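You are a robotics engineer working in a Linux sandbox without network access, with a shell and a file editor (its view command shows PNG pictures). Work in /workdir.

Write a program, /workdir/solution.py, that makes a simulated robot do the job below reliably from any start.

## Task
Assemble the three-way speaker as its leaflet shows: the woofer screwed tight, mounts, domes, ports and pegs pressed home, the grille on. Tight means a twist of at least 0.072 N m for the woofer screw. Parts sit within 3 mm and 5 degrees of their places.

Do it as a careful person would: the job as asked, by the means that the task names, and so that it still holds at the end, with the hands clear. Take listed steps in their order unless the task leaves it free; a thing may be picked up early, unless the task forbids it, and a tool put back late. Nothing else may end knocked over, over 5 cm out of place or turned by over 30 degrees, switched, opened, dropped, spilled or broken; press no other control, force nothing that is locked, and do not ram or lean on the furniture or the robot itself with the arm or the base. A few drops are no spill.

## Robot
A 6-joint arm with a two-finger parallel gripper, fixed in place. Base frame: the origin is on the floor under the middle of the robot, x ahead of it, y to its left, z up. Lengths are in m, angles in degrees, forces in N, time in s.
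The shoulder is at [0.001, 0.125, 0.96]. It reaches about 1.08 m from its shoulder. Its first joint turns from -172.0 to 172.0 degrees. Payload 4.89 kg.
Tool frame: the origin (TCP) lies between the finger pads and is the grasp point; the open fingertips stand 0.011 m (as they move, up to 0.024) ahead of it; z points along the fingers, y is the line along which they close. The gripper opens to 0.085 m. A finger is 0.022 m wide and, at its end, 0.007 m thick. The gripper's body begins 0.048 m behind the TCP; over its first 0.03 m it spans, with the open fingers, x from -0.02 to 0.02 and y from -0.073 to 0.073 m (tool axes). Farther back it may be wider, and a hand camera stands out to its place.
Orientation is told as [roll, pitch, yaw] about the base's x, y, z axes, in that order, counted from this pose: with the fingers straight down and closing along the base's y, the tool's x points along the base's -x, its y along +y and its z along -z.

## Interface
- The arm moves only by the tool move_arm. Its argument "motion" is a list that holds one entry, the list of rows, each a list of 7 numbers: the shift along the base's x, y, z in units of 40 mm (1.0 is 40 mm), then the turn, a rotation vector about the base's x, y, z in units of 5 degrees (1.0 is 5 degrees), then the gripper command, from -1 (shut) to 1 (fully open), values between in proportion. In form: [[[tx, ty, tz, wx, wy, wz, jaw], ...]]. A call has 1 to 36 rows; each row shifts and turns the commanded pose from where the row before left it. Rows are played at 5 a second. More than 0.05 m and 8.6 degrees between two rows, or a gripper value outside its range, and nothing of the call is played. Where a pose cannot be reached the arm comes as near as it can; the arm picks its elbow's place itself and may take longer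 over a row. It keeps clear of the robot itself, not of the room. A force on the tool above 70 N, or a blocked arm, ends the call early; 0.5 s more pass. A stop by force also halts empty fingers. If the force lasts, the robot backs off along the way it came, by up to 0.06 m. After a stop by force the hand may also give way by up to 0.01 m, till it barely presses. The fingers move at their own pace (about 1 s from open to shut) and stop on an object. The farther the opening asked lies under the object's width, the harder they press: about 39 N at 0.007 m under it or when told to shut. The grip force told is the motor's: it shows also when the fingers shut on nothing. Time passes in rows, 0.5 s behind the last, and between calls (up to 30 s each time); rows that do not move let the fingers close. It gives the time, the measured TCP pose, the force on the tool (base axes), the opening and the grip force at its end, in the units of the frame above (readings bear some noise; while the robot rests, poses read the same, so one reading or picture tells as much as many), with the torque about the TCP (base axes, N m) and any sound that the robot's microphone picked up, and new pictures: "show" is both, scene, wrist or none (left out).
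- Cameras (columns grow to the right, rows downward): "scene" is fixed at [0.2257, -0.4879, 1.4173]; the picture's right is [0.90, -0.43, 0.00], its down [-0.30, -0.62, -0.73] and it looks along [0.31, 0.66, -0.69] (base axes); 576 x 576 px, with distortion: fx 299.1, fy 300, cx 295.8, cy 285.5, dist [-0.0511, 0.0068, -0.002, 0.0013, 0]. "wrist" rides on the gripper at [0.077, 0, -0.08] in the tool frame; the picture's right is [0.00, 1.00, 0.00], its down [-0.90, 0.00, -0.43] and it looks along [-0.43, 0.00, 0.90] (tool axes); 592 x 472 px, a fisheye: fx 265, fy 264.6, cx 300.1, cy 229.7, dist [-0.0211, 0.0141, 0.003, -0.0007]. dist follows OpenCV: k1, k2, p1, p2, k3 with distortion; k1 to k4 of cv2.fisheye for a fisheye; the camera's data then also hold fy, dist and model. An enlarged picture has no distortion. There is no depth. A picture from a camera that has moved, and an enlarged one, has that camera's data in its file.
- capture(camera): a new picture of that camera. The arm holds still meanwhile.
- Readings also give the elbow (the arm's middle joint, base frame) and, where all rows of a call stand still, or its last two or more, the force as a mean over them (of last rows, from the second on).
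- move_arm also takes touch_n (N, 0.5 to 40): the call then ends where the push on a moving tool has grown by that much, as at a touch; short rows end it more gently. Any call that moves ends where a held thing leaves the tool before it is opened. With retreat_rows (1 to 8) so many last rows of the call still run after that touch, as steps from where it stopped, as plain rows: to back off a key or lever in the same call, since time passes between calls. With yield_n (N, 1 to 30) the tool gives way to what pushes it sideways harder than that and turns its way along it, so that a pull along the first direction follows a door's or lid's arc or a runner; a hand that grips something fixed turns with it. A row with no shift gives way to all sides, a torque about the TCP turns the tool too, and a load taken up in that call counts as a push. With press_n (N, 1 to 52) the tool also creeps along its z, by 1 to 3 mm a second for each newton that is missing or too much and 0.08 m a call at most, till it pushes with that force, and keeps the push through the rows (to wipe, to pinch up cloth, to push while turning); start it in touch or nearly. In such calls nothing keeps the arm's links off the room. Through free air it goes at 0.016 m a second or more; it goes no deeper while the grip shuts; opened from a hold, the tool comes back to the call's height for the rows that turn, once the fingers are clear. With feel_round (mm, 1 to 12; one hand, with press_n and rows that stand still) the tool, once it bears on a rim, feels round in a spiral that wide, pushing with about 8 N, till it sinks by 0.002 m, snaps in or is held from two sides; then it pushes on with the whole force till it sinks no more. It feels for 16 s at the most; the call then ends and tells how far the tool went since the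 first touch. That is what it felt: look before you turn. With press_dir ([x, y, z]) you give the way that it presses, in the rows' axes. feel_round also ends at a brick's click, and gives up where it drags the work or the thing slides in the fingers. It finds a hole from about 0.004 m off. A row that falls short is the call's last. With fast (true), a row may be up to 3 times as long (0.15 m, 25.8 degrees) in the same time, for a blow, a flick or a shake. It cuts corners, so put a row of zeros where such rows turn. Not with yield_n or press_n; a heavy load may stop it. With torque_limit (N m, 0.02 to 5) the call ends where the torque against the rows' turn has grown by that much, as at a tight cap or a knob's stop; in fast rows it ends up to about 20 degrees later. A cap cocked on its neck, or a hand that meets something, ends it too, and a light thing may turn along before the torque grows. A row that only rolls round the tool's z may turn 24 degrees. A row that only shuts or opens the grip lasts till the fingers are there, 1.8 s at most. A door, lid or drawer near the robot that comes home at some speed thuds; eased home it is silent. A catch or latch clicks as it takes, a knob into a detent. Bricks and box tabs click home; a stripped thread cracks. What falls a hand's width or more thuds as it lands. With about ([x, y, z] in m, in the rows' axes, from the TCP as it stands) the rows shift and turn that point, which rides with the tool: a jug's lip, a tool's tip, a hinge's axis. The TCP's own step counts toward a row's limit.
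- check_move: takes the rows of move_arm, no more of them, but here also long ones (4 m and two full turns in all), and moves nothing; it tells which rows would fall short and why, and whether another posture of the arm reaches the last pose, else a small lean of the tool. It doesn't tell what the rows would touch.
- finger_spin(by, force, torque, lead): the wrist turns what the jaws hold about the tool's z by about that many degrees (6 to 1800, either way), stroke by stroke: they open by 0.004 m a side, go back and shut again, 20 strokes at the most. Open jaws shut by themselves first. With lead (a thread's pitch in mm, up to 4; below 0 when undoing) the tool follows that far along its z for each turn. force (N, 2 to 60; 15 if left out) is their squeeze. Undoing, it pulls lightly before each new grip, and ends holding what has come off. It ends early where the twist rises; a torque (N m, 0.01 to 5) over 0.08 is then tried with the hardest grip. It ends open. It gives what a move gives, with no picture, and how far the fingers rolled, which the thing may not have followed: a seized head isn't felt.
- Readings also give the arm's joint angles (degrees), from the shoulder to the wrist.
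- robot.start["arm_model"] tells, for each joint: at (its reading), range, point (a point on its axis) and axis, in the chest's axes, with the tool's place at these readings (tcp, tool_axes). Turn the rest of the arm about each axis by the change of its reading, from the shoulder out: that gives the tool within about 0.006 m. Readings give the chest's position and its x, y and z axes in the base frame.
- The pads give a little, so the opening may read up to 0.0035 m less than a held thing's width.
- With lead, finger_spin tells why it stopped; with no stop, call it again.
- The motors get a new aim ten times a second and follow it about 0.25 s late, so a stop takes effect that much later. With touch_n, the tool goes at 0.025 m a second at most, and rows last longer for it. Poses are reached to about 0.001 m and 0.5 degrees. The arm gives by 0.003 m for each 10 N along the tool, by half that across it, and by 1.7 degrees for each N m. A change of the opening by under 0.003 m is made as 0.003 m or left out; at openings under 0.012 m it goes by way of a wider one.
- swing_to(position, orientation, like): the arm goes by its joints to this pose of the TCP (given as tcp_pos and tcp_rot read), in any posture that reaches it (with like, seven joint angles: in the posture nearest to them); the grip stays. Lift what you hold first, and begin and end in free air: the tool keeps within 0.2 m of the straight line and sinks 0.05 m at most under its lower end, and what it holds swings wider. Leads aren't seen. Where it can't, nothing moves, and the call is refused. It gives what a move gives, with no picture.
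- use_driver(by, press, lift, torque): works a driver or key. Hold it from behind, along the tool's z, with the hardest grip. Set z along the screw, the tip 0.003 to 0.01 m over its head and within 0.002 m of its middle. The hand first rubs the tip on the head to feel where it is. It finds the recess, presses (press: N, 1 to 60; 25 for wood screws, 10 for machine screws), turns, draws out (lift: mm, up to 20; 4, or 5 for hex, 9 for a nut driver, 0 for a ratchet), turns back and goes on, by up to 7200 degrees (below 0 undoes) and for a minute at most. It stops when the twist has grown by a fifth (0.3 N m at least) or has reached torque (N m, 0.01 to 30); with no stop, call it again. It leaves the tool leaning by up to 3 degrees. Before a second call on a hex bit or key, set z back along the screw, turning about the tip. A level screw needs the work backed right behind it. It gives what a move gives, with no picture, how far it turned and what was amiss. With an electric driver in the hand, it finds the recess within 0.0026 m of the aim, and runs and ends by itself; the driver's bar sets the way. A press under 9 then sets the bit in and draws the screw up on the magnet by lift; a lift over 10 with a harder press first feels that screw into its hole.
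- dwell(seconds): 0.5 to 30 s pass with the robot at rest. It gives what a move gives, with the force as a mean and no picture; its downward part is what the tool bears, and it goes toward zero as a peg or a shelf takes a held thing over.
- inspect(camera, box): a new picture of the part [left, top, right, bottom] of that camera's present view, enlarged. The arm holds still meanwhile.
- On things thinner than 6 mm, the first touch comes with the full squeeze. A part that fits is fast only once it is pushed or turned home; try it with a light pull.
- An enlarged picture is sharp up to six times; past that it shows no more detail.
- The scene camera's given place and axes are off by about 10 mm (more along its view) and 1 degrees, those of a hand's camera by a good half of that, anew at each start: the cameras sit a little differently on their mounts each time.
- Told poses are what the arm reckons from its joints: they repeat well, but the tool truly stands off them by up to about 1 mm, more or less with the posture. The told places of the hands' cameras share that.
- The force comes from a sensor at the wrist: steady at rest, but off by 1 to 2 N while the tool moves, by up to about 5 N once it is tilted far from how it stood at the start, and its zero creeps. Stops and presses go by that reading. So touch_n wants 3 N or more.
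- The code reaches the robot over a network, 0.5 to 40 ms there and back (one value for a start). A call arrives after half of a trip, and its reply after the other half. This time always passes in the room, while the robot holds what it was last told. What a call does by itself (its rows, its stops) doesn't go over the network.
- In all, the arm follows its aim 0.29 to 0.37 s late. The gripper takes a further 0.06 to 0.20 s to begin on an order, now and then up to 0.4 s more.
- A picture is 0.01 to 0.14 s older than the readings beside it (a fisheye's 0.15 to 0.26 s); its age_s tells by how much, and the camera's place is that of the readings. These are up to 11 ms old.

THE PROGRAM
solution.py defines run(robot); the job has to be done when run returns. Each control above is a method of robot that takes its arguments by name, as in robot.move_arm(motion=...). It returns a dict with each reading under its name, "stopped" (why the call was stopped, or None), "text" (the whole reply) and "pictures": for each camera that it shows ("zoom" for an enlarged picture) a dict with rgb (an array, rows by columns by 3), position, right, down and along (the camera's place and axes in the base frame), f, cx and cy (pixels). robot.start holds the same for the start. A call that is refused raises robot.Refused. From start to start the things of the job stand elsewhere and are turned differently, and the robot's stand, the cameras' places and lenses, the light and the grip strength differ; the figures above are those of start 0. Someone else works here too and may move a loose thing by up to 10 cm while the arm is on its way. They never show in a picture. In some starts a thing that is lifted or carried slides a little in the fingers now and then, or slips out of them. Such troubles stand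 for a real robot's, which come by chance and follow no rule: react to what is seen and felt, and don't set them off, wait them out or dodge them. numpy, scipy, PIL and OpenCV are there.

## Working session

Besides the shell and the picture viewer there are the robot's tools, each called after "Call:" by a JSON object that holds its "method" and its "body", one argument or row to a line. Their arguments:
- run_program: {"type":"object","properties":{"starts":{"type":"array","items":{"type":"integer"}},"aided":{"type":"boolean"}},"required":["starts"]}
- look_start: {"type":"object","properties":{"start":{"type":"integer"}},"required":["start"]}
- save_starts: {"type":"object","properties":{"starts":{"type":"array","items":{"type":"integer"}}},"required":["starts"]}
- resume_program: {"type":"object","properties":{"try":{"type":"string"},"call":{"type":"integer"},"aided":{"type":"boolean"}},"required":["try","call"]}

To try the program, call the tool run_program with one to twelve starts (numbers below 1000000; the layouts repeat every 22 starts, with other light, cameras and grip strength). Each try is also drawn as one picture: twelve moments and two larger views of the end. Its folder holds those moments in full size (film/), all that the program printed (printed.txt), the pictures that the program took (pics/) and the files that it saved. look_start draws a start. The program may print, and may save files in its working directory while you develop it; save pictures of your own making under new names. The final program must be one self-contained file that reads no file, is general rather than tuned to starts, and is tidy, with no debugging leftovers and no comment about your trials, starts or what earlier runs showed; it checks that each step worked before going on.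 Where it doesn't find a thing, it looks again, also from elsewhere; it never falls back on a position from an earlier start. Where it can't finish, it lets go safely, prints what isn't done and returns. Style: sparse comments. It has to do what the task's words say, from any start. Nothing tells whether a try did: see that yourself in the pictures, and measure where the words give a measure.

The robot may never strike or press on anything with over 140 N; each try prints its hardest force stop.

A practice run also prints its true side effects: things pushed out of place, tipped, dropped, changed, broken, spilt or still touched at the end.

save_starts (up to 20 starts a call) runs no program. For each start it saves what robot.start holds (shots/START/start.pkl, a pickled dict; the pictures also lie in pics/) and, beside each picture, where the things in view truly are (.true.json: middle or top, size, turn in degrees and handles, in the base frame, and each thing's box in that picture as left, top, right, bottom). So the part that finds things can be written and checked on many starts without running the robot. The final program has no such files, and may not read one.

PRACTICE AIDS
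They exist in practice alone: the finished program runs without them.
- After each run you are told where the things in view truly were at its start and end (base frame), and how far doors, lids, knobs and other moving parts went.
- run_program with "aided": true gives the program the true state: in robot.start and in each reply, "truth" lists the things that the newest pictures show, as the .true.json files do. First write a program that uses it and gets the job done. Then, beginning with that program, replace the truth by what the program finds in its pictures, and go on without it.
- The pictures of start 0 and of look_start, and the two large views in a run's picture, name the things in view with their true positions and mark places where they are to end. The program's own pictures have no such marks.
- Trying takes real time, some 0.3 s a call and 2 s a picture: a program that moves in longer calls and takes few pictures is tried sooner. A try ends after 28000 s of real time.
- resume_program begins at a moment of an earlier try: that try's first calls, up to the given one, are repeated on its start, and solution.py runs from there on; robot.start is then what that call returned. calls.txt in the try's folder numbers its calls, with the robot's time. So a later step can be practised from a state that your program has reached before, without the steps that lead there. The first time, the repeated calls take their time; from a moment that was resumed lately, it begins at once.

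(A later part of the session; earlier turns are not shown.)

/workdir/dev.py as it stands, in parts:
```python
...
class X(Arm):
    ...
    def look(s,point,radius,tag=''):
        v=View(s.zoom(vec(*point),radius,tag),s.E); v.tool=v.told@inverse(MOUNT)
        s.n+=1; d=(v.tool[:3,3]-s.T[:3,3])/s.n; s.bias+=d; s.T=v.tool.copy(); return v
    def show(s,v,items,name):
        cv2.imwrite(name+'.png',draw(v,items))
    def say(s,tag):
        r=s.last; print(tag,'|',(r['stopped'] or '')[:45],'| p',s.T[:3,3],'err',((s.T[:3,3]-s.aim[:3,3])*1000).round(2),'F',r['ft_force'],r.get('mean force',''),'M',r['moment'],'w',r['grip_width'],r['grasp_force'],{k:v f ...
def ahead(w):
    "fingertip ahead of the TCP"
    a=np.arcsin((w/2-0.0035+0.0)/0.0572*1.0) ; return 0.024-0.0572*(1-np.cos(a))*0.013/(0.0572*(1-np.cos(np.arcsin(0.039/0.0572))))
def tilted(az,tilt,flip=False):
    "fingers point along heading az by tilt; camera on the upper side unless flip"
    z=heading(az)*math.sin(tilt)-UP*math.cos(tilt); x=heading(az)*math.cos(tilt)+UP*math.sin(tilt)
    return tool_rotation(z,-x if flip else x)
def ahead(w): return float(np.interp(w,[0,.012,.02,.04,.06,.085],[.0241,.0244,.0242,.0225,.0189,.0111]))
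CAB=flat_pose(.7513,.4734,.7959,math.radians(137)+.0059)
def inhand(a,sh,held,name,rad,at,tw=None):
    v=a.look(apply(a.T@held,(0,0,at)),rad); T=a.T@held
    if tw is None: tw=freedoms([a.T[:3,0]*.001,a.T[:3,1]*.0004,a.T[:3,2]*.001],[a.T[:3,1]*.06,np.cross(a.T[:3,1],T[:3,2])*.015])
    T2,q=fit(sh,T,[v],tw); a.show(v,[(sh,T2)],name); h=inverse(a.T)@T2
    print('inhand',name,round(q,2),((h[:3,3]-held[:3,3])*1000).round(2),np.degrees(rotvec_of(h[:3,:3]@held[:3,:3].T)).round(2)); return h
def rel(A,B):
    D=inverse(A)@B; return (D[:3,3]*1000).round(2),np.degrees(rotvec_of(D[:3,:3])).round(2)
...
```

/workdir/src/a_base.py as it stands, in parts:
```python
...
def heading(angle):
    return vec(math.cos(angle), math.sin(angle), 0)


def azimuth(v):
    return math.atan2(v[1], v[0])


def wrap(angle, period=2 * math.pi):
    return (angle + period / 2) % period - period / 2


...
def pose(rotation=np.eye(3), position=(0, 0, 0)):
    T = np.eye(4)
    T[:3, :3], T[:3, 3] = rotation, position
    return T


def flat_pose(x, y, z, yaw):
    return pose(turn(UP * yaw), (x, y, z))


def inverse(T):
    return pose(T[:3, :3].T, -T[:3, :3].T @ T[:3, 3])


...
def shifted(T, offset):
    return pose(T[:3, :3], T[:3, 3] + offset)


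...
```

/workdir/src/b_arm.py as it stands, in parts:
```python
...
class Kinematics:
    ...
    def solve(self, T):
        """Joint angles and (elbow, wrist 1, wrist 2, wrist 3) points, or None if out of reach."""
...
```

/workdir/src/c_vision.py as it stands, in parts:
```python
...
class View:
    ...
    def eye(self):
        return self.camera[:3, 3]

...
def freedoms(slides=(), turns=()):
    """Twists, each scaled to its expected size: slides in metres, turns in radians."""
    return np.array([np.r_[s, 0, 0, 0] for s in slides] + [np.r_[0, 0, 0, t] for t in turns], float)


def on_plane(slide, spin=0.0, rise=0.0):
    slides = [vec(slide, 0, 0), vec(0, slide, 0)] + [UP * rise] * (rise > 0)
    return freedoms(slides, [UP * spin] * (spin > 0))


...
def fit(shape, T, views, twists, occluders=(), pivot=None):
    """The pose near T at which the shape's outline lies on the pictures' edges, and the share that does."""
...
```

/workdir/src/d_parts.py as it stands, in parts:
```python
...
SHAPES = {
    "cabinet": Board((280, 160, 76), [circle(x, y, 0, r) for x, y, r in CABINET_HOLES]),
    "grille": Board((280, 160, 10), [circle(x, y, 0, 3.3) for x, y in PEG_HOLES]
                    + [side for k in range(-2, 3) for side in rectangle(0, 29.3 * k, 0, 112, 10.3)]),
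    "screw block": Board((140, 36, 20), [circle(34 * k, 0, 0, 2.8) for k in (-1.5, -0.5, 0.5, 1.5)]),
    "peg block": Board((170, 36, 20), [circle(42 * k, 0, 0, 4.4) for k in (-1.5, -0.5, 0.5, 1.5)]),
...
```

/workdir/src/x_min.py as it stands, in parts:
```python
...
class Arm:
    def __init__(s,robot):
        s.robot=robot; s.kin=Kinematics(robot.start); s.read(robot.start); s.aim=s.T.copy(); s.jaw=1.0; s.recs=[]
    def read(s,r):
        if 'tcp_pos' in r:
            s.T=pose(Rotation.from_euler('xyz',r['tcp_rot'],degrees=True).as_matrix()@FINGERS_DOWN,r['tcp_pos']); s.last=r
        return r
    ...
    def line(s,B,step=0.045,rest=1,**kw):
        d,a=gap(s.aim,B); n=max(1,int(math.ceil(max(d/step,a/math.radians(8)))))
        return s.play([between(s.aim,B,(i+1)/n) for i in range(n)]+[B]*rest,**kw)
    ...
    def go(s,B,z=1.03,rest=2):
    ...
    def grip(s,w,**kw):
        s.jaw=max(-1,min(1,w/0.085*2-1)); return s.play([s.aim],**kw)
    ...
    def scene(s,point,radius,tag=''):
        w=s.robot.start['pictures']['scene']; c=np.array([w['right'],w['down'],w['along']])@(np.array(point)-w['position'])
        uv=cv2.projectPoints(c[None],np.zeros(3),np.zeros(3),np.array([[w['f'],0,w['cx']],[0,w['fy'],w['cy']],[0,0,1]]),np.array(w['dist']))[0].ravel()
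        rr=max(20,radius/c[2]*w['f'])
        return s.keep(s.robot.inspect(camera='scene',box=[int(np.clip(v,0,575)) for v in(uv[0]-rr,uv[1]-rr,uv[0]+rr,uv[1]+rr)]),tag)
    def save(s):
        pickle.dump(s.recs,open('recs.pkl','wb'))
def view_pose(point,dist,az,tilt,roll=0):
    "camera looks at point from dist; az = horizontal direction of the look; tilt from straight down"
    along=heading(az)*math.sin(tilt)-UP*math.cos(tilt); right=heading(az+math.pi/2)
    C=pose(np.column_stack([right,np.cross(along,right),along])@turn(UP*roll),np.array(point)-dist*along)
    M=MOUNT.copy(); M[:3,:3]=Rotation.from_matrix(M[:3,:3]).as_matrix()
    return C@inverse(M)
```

```bash
cd /workdir && sed -n 40,50p runs/007_start1/calls.txt; cat >> dev.py <<'E'
def goview(a,point,d,azs=(.6,1.0,.2,1.5,-.3),tilts=(.25,.4,.55,.7),z=.92):
    for t in tilts:
        for az in azs:
            T=view_pose(point,d,az,t)
            if a.kin.solve(T): a.go(T,z=z); return T
    raise RuntimeError('no view')
E
cat > solution.py <<'E'
import sys
sys.path.insert(0,'/workdir')
from dev import *
def run(robot):
    a=X(robot)
    cab=CAB; W=flat_pose(1.0182,.3713,.72,2.5694); sh=SHAPES['woofer']
    R=tilted(.5,math.radians(36))
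    tip=W[:3,3]+UP*.055+R[:,2]*.007; G=pose(R,tip-R[:,2]*ahead(.02))
    held=inverse(G)@W
    tw=freedoms(np.eye(3)*.001,np.eye(3)*.02)
    held=inhand(a,sh,held,'w1',.07,.047,tw)
    slot=cab@flat_pose(-.062,0,-.0435,0)
    opts=[slot@flat_pose(0,0,.05,k*math.pi/2) for k in range(4)]
    H=min([o for o in opts if a.kin.solve(o@inverse(held))],key=lambda o:abs(wrap(azimuth((o@inverse(held))[:3,2])-.5)))
    a.line(shifted(a.aim,-heading(.5)*.03+UP*.07),rest=0); a.go(H@inverse(held),z=.93); a.say('hover')
    held=inhand(a,sh,held,'w2',.07,.047,tw)
    for dz in(0,-.02,-.04,-.046):
        a.line(shifted(H,UP*dz)@inverse(held),step=.005,touch_n=6); a.say(f'dz {dz}')
    held=inhand(a,sh,held,'w3',.07,.047,tw); print(rel(shifted(H,-UP*.05),a.T@held))
    a.line(shifted(a.aim,-UP*.008),step=.001,touch_n=8); a.say('down'); held=inhand(a,sh,held,'w4',.07,.047,tw); print(rel(shifted(H,-UP*.05),a.T@held))
    a.grip(.04); a.say('open'); a.line(shifted(a.aim,UP*.06)); a.grip(.085)
    vs=[]
    for az,t in((.6,.25),(1.5,.5),(-.3,.5)):
        goview(a,slot[:3,3]+UP*.047,.2,(az,az+.3,az-.3),(t,t+.15,t+.3)); vs.append(a.look(slot[:3,3]+UP*.047,.065,'wf'))
    T,q=fit(sh,shifted(H,-UP*.05),vs,on_plane(.001,.02,.001)); print(q,rel(shifted(H,-UP*.05),T)); a.show(vs[0],[(sh,T)],'w5')
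    a.save()
E
```

```text
40 49.9 s move_arm
41 51.6 s move_arm
42 57.4 s move_arm
43 59.1 s move_arm
44 59.1 s inspect
45 63.3 s move_arm
46 64.8 s move_arm
47 66.3 s move_arm
48 66.4 s inspect
49 67.6 s move_arm
50 69.6 s move_arm
```

Call:
{"method": "resume_program", "body": {
  "try": "007_start1",
  "call": 47
}}

```text
start 1: the program crashed; ended at 66 s after 0 calls; force stops 0; side effects: tw woofer is still touched; picture: runs/009_start1/film.png
truly, at the start (base frame, m): three-way cabinet middle [0.752, 0.473, 0.758], turned 137.0 degrees; square woofer middle [1.019, 0.371, 0.753], turned 147.0 degrees; slatted grille middle [0.511, 0.683, 0.725], turned -41.0 degrees; midrange mount middle [0.548, 0.387, 0.74], turned 99.0 degrees; dome midrange middle [0.946, 0.244, 0.739], turned -128.0 degrees; tweeter mount middle [0.663, 0.355, 0.735], turned -49.0 degrees; dome tweeter middle [0.875, 0.086, 0.734], turned -113.0 degrees; bass port middle [0.619, 0.242, 0.736], turned 142.0 degrees; bass port middle [0.848, 0.285, 0.736], turned 117.0 degrees; grille peg middle [0.516, 0.679, 0.737], turned -155.0 degrees; grille peg middle [0.584, 0.704, 0.737], turned -146.0 degrees; grille peg middle [0.615, 0.392, 0.727], turned -149.0 degrees; grille peg middle [0.651, 0.291, 0.727], turned 68.0 degrees; screw block middle [0.788, 0.166, 0.73], turned -45.0 degrees
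truly, at the end (base frame, m): three-way cabinet middle [0.752, 0.473, 0.758], turned 137.0 degrees; square woofer middle [1.001, 0.361, 0.781], turned 147.0 degrees; slatted grille middle [0.511, 0.683, 0.725], turned -41.0 degrees; midrange mount middle [0.548, 0.387, 0.74], turned 99.0 degrees; dome midrange middle [0.946, 0.244, 0.739], turned -128.0 degrees; tweeter mount middle [0.663, 0.355, 0.735], turned -49.0 degrees; dome tweeter middle [0.875, 0.086, 0.734], turned -113.0 degrees; bass port middle [0.619, 0.242, 0.736], turned 142.0 degrees; bass port middle [0.848, 0.285, 0.736], turned 117.0 degrees; grille peg middle [0.516, 0.679, 0.737], turned -155.0 degrees; grille peg middle [0.584, 0.704, 0.737], turned -146.0 degrees; grille peg middle [0.615, 0.392, 0.727], turned -149.0 degrees; grille peg middle [0.651, 0.291, 0.727], turned 68.0 degrees; cross screwdriver middle [1.091, 0.194, 0.821], turned 38.0 degrees; tool block middle [1.058, 0.169, 0.755], turned 38.0 degrees; electric cross screwdriver shaft middle [1.025, 0.143, 0.775], turned to 0.0 degrees (shut 0.0, open 360.0)
truly, parts that move: electric cross screwdriver shaft turns from 0 (shut) to 360 (open) degrees: 0 at the start, 0 to 0 on the way, 0 at the end
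Traceback (most recent call last):
  File "solution.py", line 5, in run
    a=X(robot)
  File "/workdir/dev.py", line 22, in __init__
    s.n=0; s.look(apply(s.T,(0,0,.1)),.1); s.read(robot.start); s.aim=s.T.copy(); w=robot.start['grip_width']; s.jaw=1. if w>.084 else (-1 if robot.start['grasp_force']>10 else w/.085*2-1)
           ~~~~~~^^^^^^^^^^^^^^^^^^^^^^^^
  File "/workdir/dev.py", line 28, in look
    v=View(s.zoom(vec(*point),radius,tag),s.E); v.tool=v.told@inverse(MOUNT)
           ~~~~~~^^^^^^^^^^^^^^^^^^^^^^^^
  File "/workdir/src/x_min.py", line 54, in zoom
    C=s.T@MOUNT; w=s.robot.start['pictures']['wrist']
                   ~~~~~~~~~~~~~~~~~~~~~~~~~^^^^^^^^^
KeyError: 'wrist'
```

```bash
cd /workdir && python3 - <<'E'
s=open('src/x_min.py').read()
s=s.replace("s.robot.start['pictures']['wrist']","s.lens['wrist']").replace("s.robot.start['pictures']['scene']","s.lens['scene']")
s=s.replace("s.robot=robot; s.kin","s.lens=robot.start['pictures'] if 'scene' in robot.start['pictures'] else pickle.load(open('/workdir/shots/1/start.pkl','rb'))['pictures']\n        s.robot=robot; s.kin")
open('src/x_min.py','w').write(s)
E
```

```text
(no output)
```

Call:
{"method": "resume_program", "body": {
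  "try": "007_start1",
  "call": 47
}}

```text
start 1: the program ran to its end; ended at 103 s after 29 calls; force stops 0; side effects: none; picture: runs/010_start1/film.png
truly, at the start (base frame, m): three-way cabinet middle [0.752, 0.473, 0.758], turned 137.0 degrees; square woofer middle [1.019, 0.371, 0.753], turned 147.0 degrees; slatted grille middle [0.511, 0.683, 0.725], turned -41.0 degrees; midrange mount middle [0.548, 0.387, 0.74], turned 99.0 degrees; dome midrange middle [0.946, 0.244, 0.739], turned -128.0 degrees; tweeter mount middle [0.663, 0.355, 0.735], turned -49.0 degrees; dome tweeter middle [0.875, 0.086, 0.734], turned -113.0 degrees; bass port middle [0.619, 0.242, 0.736], turned 142.0 degrees; bass port middle [0.848, 0.285, 0.736], turned 117.0 degrees; grille peg middle [0.516, 0.679, 0.737], turned -155.0 degrees; grille peg middle [0.584, 0.704, 0.737], turned -146.0 degrees; grille peg middle [0.615, 0.392, 0.727], turned -149.0 degrees; grille peg middle [0.651, 0.291, 0.727], turned 68.0 degrees; screw block middle [0.788, 0.166, 0.73], turned -45.0 degrees
truly, at the end (base frame, m): three-way cabinet middle [0.752, 0.473, 0.758], turned 137.0 degrees; square woofer middle [0.798, 0.432, 0.785], turned -133.0 degrees; slatted grille middle [0.511, 0.683, 0.725], turned -41.0 degrees; woofer screw middle [0.85, 0.202, 0.723], turned -73.0 degrees; woofer screw middle [0.935, 0.03, 0.723], turned -42.0 degrees; woofer screw middle [0.745, 0.143, 0.723], turned -42.0 degrees; midrange mount middle [0.548, 0.387, 0.74], turned 99.0 degrees; dome midrange middle [0.946, 0.244, 0.739], turned -128.0 degrees; tweeter mount middle [0.663, 0.355, 0.735], turned -49.0 degrees; dome tweeter middle [0.875, 0.086, 0.734],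 turned -113.0 degrees; bass port middle [0.619, 0.242, 0.736], turned 142.0 degrees; bass port middle [0.848, 0.285, 0.736], turned 117.0 degrees; grille peg middle [0.516, 0.679, 0.737], turned -155.0 degrees; grille peg middle [0.584, 0.704, 0.737], turned -146.0 degrees; grille peg middle [0.615, 0.392, 0.727], turned -149.0 degrees; grille peg middle [0.651, 0.291, 0.727], turned 68.0 degrees
inhand w1 0.71 [0.16 0.05 0.68] [ 0.08 -0.15  0.09]
hover |  | p [0.8006 0.4219 0.8728] err [0.38 0.82 1.05] F [0.1, -1.5, -3.2] [0.35, -1.38, -3.65] M [0.06, -0.08, -0.02] w 0.02 27.3 {}
inhand w2 0.7 [-0.08 -0.04  0.04] [0.07 0.   0.02]
dz 0 |  | p [0.8008 0.4217 0.8729] err [0.62 0.61 1.11] F [0.0, -1.6, -3.1]  M [0.07, -0.1, -0.03] w 0.02 26.9 {}
dz -0.02 |  | p [0.8006 0.4219 0.8528] err [0.42 0.81 1.01] F [-0.2, -1.4, -3.4]  M [0.07, -0.09, -0.05] w 0.02 26.5 {}
dz -0.04 |  | p [0.7997 0.4217 0.8323] err [-0.48  0.61  0.51] F [0.1, -1.5, -3.8]  M [0.1, -0.05, -0.02] w 0.02 26.5 {}
dz -0.046 |  | p [0.8    0.4213 0.8263] err [-0.18  0.21  0.51] F [-0.5, -1.6, -3.2]  M [0.07, -0.15, -0.07] w 0.02 26.9 {}
inhand w3 0.7 [ 0.    0.05 -0.08] [-0.11 -0.06 -0.01]
(array([-0.35,  0.17,  4.82]), array([ 0.18,  0.01, -0.25]))
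down | stopped in row 10: the force on the tool chan | p [0.8005 0.4213 0.8222] err [0. 0. 0.] F [0.0, -1.8, -1.7]  M [0.14, -0.06, 0.01] w 0.02 27.0 {}
inhand w4 0.7 [-0.02 -0.02 -0.02] [-0.01 -0.03  0.  ]
(array([-0.46,  0.37,  0.31]), array([ 0.13,  0.  , -0.24]))
open |  | p [0.8004 0.4214 0.8222] err [-0.06  0.09 -0.03] F [-0.4, -1.7, 0.5] [-0.27, -1.66, 0.07] M [0.15, -0.13, -0.07] w 0.0403 0.2 {}
0.8821603927986906 (array([-0.52, -0.18,  0.18]), array([ 0.  ,  0.  , -0.22]))
```

```bash
cd /workdir && ls && wc -l src/* dev.py && cat src/a_base.py src/b_arm.py
```

```text
E1.pkl
__pycache__
dev.py
mont.py
pics
runs
shots
show_truth.py
solution.py
src
start0
t1.py
t2.py
t3.py
t4.py
t5.py
t6.py
v
      0 src/__pycache__
     95 src/a_base.py
     57 src/b_arm.py
    282 src/c_vision.py
     67 src/d_parts.py
     73 src/x_min.py
     60 dev.py
    634 totalwc: src/__pycache__: Is a directory
```

```bash
cd /workdir && cat src/c_vision.py src/d_parts.py
```

```text
# ---------------------------------------------------------------- pictures and outline fitting

def told_camera(picture):
    axes = np.column_stack([picture["right"], picture["down"], picture["along"]])
    return pose(Rotation.from_matrix(axes).as_matrix(), picture["position"])


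def lookup(image, uv, border=0.0):
    """Bilinear samples of an image at pixel positions of any shape."""
    flat = np.nan_to_num(uv.reshape(-1, 2), nan=-9).clip(-9, 9999).astype(np.float32)
    count = len(flat)
    flat = np.pad(flat, ((0, -count % 256 if count else 256), (0, 0))).reshape(-1, 256, 2)
    values = cv2.remap(image, flat, None, cv2.INTER_LINEAR, borderValue=(border,) * 4)
    return values.reshape(-1, *image.shape[2:])[:count].reshape(uv.shape[:-1] + image.shape[2:])


class View:
    """A picture, the pose of its camera, and the part of it that is hidden."""

    def __init__(self, picture, correction=np.eye(4)):
        self.rgb = np.asarray(picture["rgb"])
        self.told = told_camera(picture)
        self.camera = self.told @ correction
        self.focal = vec(picture["f"], picture.get("fy", picture["f"]))
        self.centre = vec(picture["cx"], picture["cy"])
        self.model, self.dist = picture.get("model"), picture.get("dist")
        self.clear = np.zeros(self.rgb.shape[:2], np.uint8)
        self.clear[3:-3, 3:-3] = 1
        self.slopes = {}

    @property
    def eye(self):
        return self.camera[:3, 3]

    def project(self, points, camera=None):
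        local = apply(inverse(self.camera if camera is None else camera), points)
        depth = np.maximum(local[..., 2:], 1e-4)
        xy = local[..., :2] / depth
        if self.model == "fisheye":
            radius = np.maximum(np.linalg.norm(xy, axis=-1, keepdims=True), 1e-9)
            theta = np.arctan(radius)
            xy = xy / radius * theta * np.polyval([*self.dist[::-1], 1], theta ** 2)
        elif self.model == "radial":
            k1, k2, p1, p2, k3 = self.dist
            x, y = xy[..., 0], xy[..., 1]
            r2 = np.minimum(x * x + y * y, 4)
            gain = np.polyval([k3, k2, k1, 1], r2)
            xy = np.stack([x * gain + 2 * p1 * x * y + p2 * (r2 + 2 * x * x),
                           y * gain + p1 * (r2 + 2 * y * y) + 2 * p2 * x * y], -1)
        return np.clip(xy * self.focal + self.centre, -5000, 5000)

    def sees(self, points):
        return lookup(self.clear, self.project(points)) > 0

    def pixel_size(self, point):
        local = apply(inverse(self.camera), point)
        return (norm(local) if self.model == "fisheye" else max(local[2], 1e-3)) / self.focal[0]

    def outline(self, points):
        return cv2.convexHull(np.round(self.project(points)).astype(np.int32))

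    def slope(self, blur):
        """Derivatives along the columns and rows of brightness and two colour differences."""
        if blur not in self.slopes:
            rgb = cv2.GaussianBlur(self.rgb.astype(np.float32), (0, 0), blur)
            light = rgb.mean(2)
            scale = 260 / (light + 40)
            tones = np.dstack([130 * np.log(light + 40), (rgb[..., 0] - rgb[..., 1]) * scale,
                               (rgb[..., 2] - rgb[..., 1]) * scale * 0.6])
            self.slopes[blur] = [cv2.Scharr(tones, -1, *order, scale=blur / 32) for order in ((1, 0), (0, 1))]
        return self.slopes[blur]


class Edges:
    """The picture's edges along the normals of a model's outline."""

    def __init__(self, view, shape, T, reach, occluders=()):
        points, tangents = shape.outline(apply(inverse(T), view.eye))
        points, tangents = apply(T, points), tangents @ T[:3, :3].T
        keep = view.sees(points)
        for other, place in occluders:
            keep[keep] = other.unhidden(apply(inverse(place), points[keep]), apply(inverse(place), view.eye))
        self.view, self.points = view, points[keep]
        self.uv = view.project(self.points)
        along = view.project(self.points + 1e-4 * tangents[keep]) - self.uv
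        along /= np.linalg.norm(along, axis=1, keepdims=True) + 1e-12
        self.normals = along[:, ::-1] * vec(1, -1)
        self.step = 0.5 if reach < 12 else 1.0
        half = int(reach / self.step) + 2
        self.offsets = np.arange(-half, half + 1) * self.step
        spots = self.uv[:, None] + self.offsets[:, None] * self.normals[:, None]
        dx, dy = (lookup(d, spots) for d in view.slope(0.8 if reach < 12 else 1.2))
        nx, ny = self.normals[:, 0, None, None], self.normals[:, 1, None, None]
        self.strength = np.linalg.norm(dx * nx + dy * ny, axis=2)
        crosswise = np.linalg.norm(dy * nx - dx * ny, axis=2)
        peak = self.strength >= ndimage.maximum_filter1d(self.strength, 5, axis=1)
        peak[:, [0, -1]] = False
        clean = np.maximum(self.strength - crosswise - 1, 0) * peak * lookup(view.clear, spots)
        self.weight = clean / (clean + 4)

    def rates(self, twists, pivot):
        """Pixels along the normals for a unit of each twist."""
        moves = twists[:, None, :3] + np.cross(twists[:, None, 3:], self.points - pivot)
        return ((self.view.project(self.points + 1e-3 * moves) - self.uv) * self.normals).sum(2).T * 1e3

    def agreement(self, shifts, width):
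        table = ndimage.gaussian_filter1d(self.weight, width / self.step, axis=1, mode="constant")
        table = np.minimum(table * 2.5 * width / self.step, ndimage.maximum_filter1d(
            self.weight, int(4 * width / self.step) | 1, axis=1))
        table[:, [0, -1]] = 0
        index = np.clip((shifts - self.offsets[0]) / self.step + 0.5, 0, len(self.offsets) - 1).astype(int)
        return np.take_along_axis(table, index, 1).sum(0)

    def nearest(self, width):
        """For each outline point, the offset of the likeliest edge and its weight."""
        score = self.weight * np.exp(-0.5 * (self.offsets / width) ** 2)
        best, rows = score[:, 1:-1].argmax(1) + 1, np.arange(len(score))
        a, b, c = (self.strength[rows, best + k] for k in (-1, 0, 1))
        fraction = np.clip(0.5 * (a - c) / np.minimum(a - 2 * b + c, -1e-6), -0.5, 0.5)
        return self.offsets[best] + fraction * self.step, self.weight[rows, best]


def freedoms(slides=(), turns=()):
    """Twists, each scaled to its expected size: slides in metres, turns in radians."""
    return np.array([np.r_[s, 0, 0, 0] for s in slides] + [np.r_[0, 0, 0, t] for t in turns], float)


def on_plane(slide, spin=0.0, rise=0.0):
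    slides = [vec(slide, 0, 0), vec(0, slide, 0)] + [UP * rise] * (rise > 0)
    return freedoms(slides, [UP * spin] * (spin > 0))


def twisted(T, twist, pivot):
    R = turn(twist[3:])
    return pose(R @ T[:3, :3], R @ (T[:3, 3] - pivot) + pivot + twist[:3])


def fit(shape, T, views, twists, occluders=(), pivot=None):
    """The pose near T at which the shape's outline lies on the pictures' edges, and the share that does."""
    pivot = apply(T, shape.middle) if pivot is None else pivot
    extent = norm(np.linalg.norm(twists[:, :3], axis=1) + shape.radius * np.linalg.norm(twists[:, 3:], axis=1))
    pixel = min(view.pixel_size(pivot) for view in views)
    random = np.random.default_rng(0)
    state = np.zeros(len(twists))

    def survey(reach):
        now = twisted(T, state @ twists, pivot)
        found = [Edges(view, shape, now, reach, occluders) for view in views]
        found = [edges for edges in found if len(edges.points)]
        return found, [edges.rates(twists, pivot + state @ twists[:, :3]) for edges in found]

    spread = 1.0
    while spread * extent / pixel > 1.2:
        reach = min(2.5 * spread * extent / pixel + 2, 150)
        found, rates = survey(reach)
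        if not found:
            return T, 0.0
        guesses, scatter = np.zeros((1, len(twists))), spread
        for _ in range(3):
            guesses = np.repeat(guesses, 1200 // len(guesses), 0)
            guesses = guesses + scatter * random.normal(size=guesses.shape)
            width = max(0.16 * scatter * extent / pixel, 0.8)
            score = sum(edges.agreement(rate @ guesses.T, width) for edges, rate in zip(found, rates))
            score = score - 0.004 * score.max() * ((state + guesses) ** 2).sum(1)
            guesses, scatter = guesses[np.argsort(-score)[:20]], scatter * 0.4
        state += guesses[0]
        spread *= 0.2
    for width in (2.0, 1.5, 1.2, 1.0):
        found, rates = survey(4)
        if not found:
            return T, 0.0
        offsets, weights = (np.concatenate(x) for x in zip(*(edges.nearest(width) for edges in found)))
        rate, change = np.vstack(rates), np.zeros(len(twists))
        for _ in range(4):
            trust = weights / (1 + ((offsets - rate @ change) / (0.6 * width)) ** 2)
            change = np.linalg.solve(rate.T @ (rate * trust[:, None]) + 4 * np.eye(len(twists)),
                                     rate.T @ (trust * offsets) - 4 * state)
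        state += change
    hits = (weights > 0.2) & (np.abs(offsets - rate @ change) < max(1.2, 0.00025 / pixel))
    return twisted(T, state @ twists, pivot), hits.sum() / max(len(hits), 40)


# ---------------------------------------------------------------- shapes (drawn in mm, used in m)

def circle(x, y, z, radius, count=None, span=(0, 2 * math.pi)):
    count = count or int(np.clip(radius * 2.2, 14, 56))
    angles = span[0] + (np.arange(count) + 0.5) / count * (span[1] - span[0])
    cos, sin, zero = np.cos(angles), np.sin(angles), np.zeros(count)
    points = np.stack([x + radius * cos, y + radius * sin, zero + z], 1)
    return points / 1000, np.stack([-sin, cos, zero], 1)


def stroke(a, b, count):
    a, b = np.array(a, float), np.array(b, float)
    shares = (np.arange(count)[:, None] + 0.5) / count
    return (a + shares * (b - a)) / 1000, np.tile(unit(b - a), (count, 1))


def rectangle(x, y, z, half_x, half_y, pitch=10):
    corners = [(x + sx * half_x, y + sy * half_y, z) for sx, sy in ((1, 1), (-1, 1), (-1, -1), (1, -1))]
    return [stroke(a, b, max(2, int(math.dist(a, b) / pitch))) for a, b in zip(corners, corners[1:] + corners[:1])]


def joined(curves):
    return tuple(np.vstack(part) for part in zip(*curves))


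def box_distance(points, centre, half):
    outside = np.abs(points - np.array(centre) / 1000) - np.array(half) / 1000
    return np.linalg.norm(np.maximum(outside, 0), axis=-1) + np.minimum(outside.max(-1), 0)


class Shape:
    middle, radius = np.zeros(3), 0.0

    def distance(self, points):
        raise NotImplementedError

    def unhidden(self, points, eye):
        rays = eye - points
        rays /= np.linalg.norm(rays, axis=1, keepdims=True)
        nearest = ((self.middle - points) * rays).sum(1)
        first = np.maximum(nearest - self.radius, 0)
        steps = first[:, None] + np.maximum(nearest + self.radius - first, 0)[:, None] * np.linspace(0, 1, 40) ** 1.5
        return self.distance(points[:, None] + steps[..., None] * rays[:, None]).min(1) > -0.00012


class Lathe(Shape):
    """A turned part, z up as it is fitted. The profile runs (radius, height) up the outside, down the inside."""
    CELL, RIM = 0.05, 4

    def __init__(self, *profile):
        self.profile = np.array(profile, float)
        width, height = self.profile.max(0)
        self.width, self.height = 2 * width / 1000, height / 1000
        self.middle, self.radius = vec(0, 0, self.height / 2), math.hypot(width, height / 2) / 1000
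        self.span = vec(width + self.RIM, height + self.RIM)
        solid = np.zeros((int((height + 2 * self.RIM) / self.CELL), int((width + self.RIM) / self.CELL)), np.uint8)
        cv2.fillPoly(solid, [np.round((self.profile + (0, self.RIM)) / self.CELL).astype(np.int32)], 1)
        outer, inner = (cv2.distanceTransform(mask, cv2.DIST_L2, 5) for mask in (1 - solid, solid))
        self.field = (outer - np.maximum(inner - 1, 0)) * np.float32(self.CELL / 1000)

    def distance(self, points):
        spot = np.stack([np.hypot(points[..., 0], points[..., 1]), points[..., 2]], -1) * 1000
        held = np.clip(spot, (0, 0.2 - self.RIM), self.span - 0.2)
        return lookup(self.field, (held + (0, self.RIM)) / self.CELL) + np.linalg.norm(spot - held, axis=-1) / 1000

    def outline(self, eye):
        curves, pitch = [], self.radius * 1000 / 22
        out, bearing = math.hypot(eye[0], eye[1]) * 1000 + 1e-6, azimuth(eye)
        for before, here, after in zip(np.roll(self.profile, 1, 0), self.profile, np.roll(self.profile, -1, 0)):
            if here[0] == 0:
                continue
            entry, leave = unit(here - before), unit(after - here)
            if entry[0] * leave[1] - entry[1] * leave[0] > 0.6:
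                curves.append(circle(0, 0, here[1], here[0], int(np.clip(5 * here[0] / pitch, 14, 72))))
            if leave[1] > 0.1:
                cosine = (here[0] + leave[0] / leave[1] * (eye[2] * 1000 - here[1])) / out
                for side in (1, -1) if abs(cosine) < 1 else ():
                    way = heading(bearing + side * math.acos(cosine))
                    count = int(math.dist(here, after) / pitch) + 1
                    curves.append(stroke(way * here[0] + UP * here[1], way * after[0] + UP * after[1], count))
        points, tangents = joined(curves)
        keep = self.unhidden(points, eye)
        return points[keep], tangents[keep]


class Board(Shape):
    """A box with its origin in the middle of its top face, and the outlines drawn on that face."""

    def __init__(self, size, curves):
        self.size = np.array(size) / 1000
        self.middle, self.radius = vec(0, 0, -self.size[2] / 2), norm(self.size) / 2
        self.curves = joined(curves + rectangle(0, 0, 0, size[0] / 2, size[1] / 2, size[0] / 28))

    def distance(self, points):
        return box_distance(points, self.middle * 1000, self.size * 500)

    def outline(self, eye):
        return self.curves


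def cup(body, flange, bore, height):
    return Lathe((0, 0), (body - 1, 0), (body, 1), (body, height - 6), (flange, height - 6), (flange, height),
                 (bore, height), (bore, 3), (0, 3))


def dome(body, flange, recess, height):
    return Lathe((0, 0), (body - 1, 0), (body, 1), (body, height - 8), (flange, height - 8), (flange, height - 1),
                 (flange - 1, height), (recess, height), (recess - 1.5, height - 1.5), (0, height - 1.5))


CORNERS = [(1, 1), (-1, 1), (-1, -1), (1, -1)]


class Woofer(Shape):
    HALF, ROUND, SEAT, FACE, HOLES = 47, 11, 43.5, 47.5, 37
    middle, radius, width, height = vec(0, 0, 0.035), 0.065, 0.093, 0.066

    def __init__(self):
        self.body = Lathe((0, 0), (30, 0), (30, 20), (37, self.SEAT), (30, self.SEAT), (10, 38), (10, 57),
                          (8.7, 61.5), (5, 65), (0, 66))
        curves = [circle(sx * self.HOLES, sy * self.HOLES, self.FACE, 2.75) for sx, sy in CORNERS]
        curves.append(circle(0, 0, self.FACE + 0.3, 30.2))
        straight = self.HALF - self.ROUND
        for quarter in range(4):
            R = turn(UP * quarter * math.pi / 2)
            for points, tangents in (stroke((self.HALF, -straight, self.FACE), (self.HALF, straight, self.FACE), 18),
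                                     circle(straight, straight, self.FACE, self.ROUND, 6, (0, math.pi / 2))):
                curves.append((points @ R.T, tangents @ R.T))
        self.curves = joined(curves)

    def distance(self, points):
        flat = np.maximum(np.abs(points[..., :2]) - (self.HALF - self.ROUND) / 1000, 0)
        across = np.linalg.norm(flat, axis=-1) - self.ROUND / 1000
        across = np.maximum(across, 0.030 - np.linalg.norm(points[..., :2], axis=-1))
        along = np.abs(points[..., 2] - (self.SEAT + self.FACE) / 2000) - (self.FACE - self.SEAT) / 2000
        frame = np.hypot(np.maximum(across, 0), np.maximum(along, 0)) + np.minimum(np.maximum(across, along), 0)
        return np.minimum(frame, self.body.distance(points))

    def outline(self, eye):
        keep = self.unhidden(self.curves[0], eye)
        return self.curves[0][keep], self.curves[1][keep]


PEG_HOLES = [(126 * sx, 66 * sy) for sx, sy in CORNERS]
SCREW_HOLES = [(-62 + 37 * sx, 37 * sy) for sx, sy in CORNERS]
PORT_HOLES = [(68, 49), (68, -49)]
CABINET_HOLES = ([(x, y, 4.1) for x, y in PEG_HOLES] + [(x, y, 2.5) for x, y in SCREW_HOLES]
                 + [(x, y, 13.1) for x, y in PORT_HOLES] + [(-62, 0, 38.2), (24, 0, 26.1), (100, 0, 18.1)])

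SHAPES = {
    "cabinet": Board((280, 160, 76), [circle(x, y, 0, r) for x, y, r in CABINET_HOLES]),
    "grille": Board((280, 160, 10), [circle(x, y, 0, 3.3) for x, y in PEG_HOLES]
                    + [side for k in range(-2, 3) for side in rectangle(0, 29.3 * k, 0, 112, 10.3)]),
    "screw block": Board((140, 36, 20), [circle(34 * k, 0, 0, 2.8) for k in (-1.5, -0.5, 0.5, 1.5)]),
    "peg block": Board((170, 36, 20), [circle(42 * k, 0, 0, 4.4) for k in (-1.5, -0.5, 0.5, 1.5)]),
    "woofer": Woofer(),
    "screw": Lathe((0, 0), (1.8, 0), (2.4, 0.6), (2.4, 16), (4.5, 16), (4.5, 18.7), (3.3, 19.9), (0, 19.9)),
    "midrange mount": cup(26, 30, 23, 40),
    "tweeter mount": cup(18, 22, 15, 30),
    "midrange dome": dome(22.5, 28, 17, 34),
    "tweeter dome": dome(14.5, 20, 12, 24),
    "port": Lathe((10, 0), (12, 0), (13, 1), (13, 45), (17.5, 45), (17.5, 53), (10, 53)),
    "peg": Lathe((0, 0), (3.1, 0), (3.9, 0.8), (3.9, 10), (6.9, 10), (6.9, 40), (2.9, 40), (2.9, 48), (1.2, 51),
                 (0, 51)),
}
```

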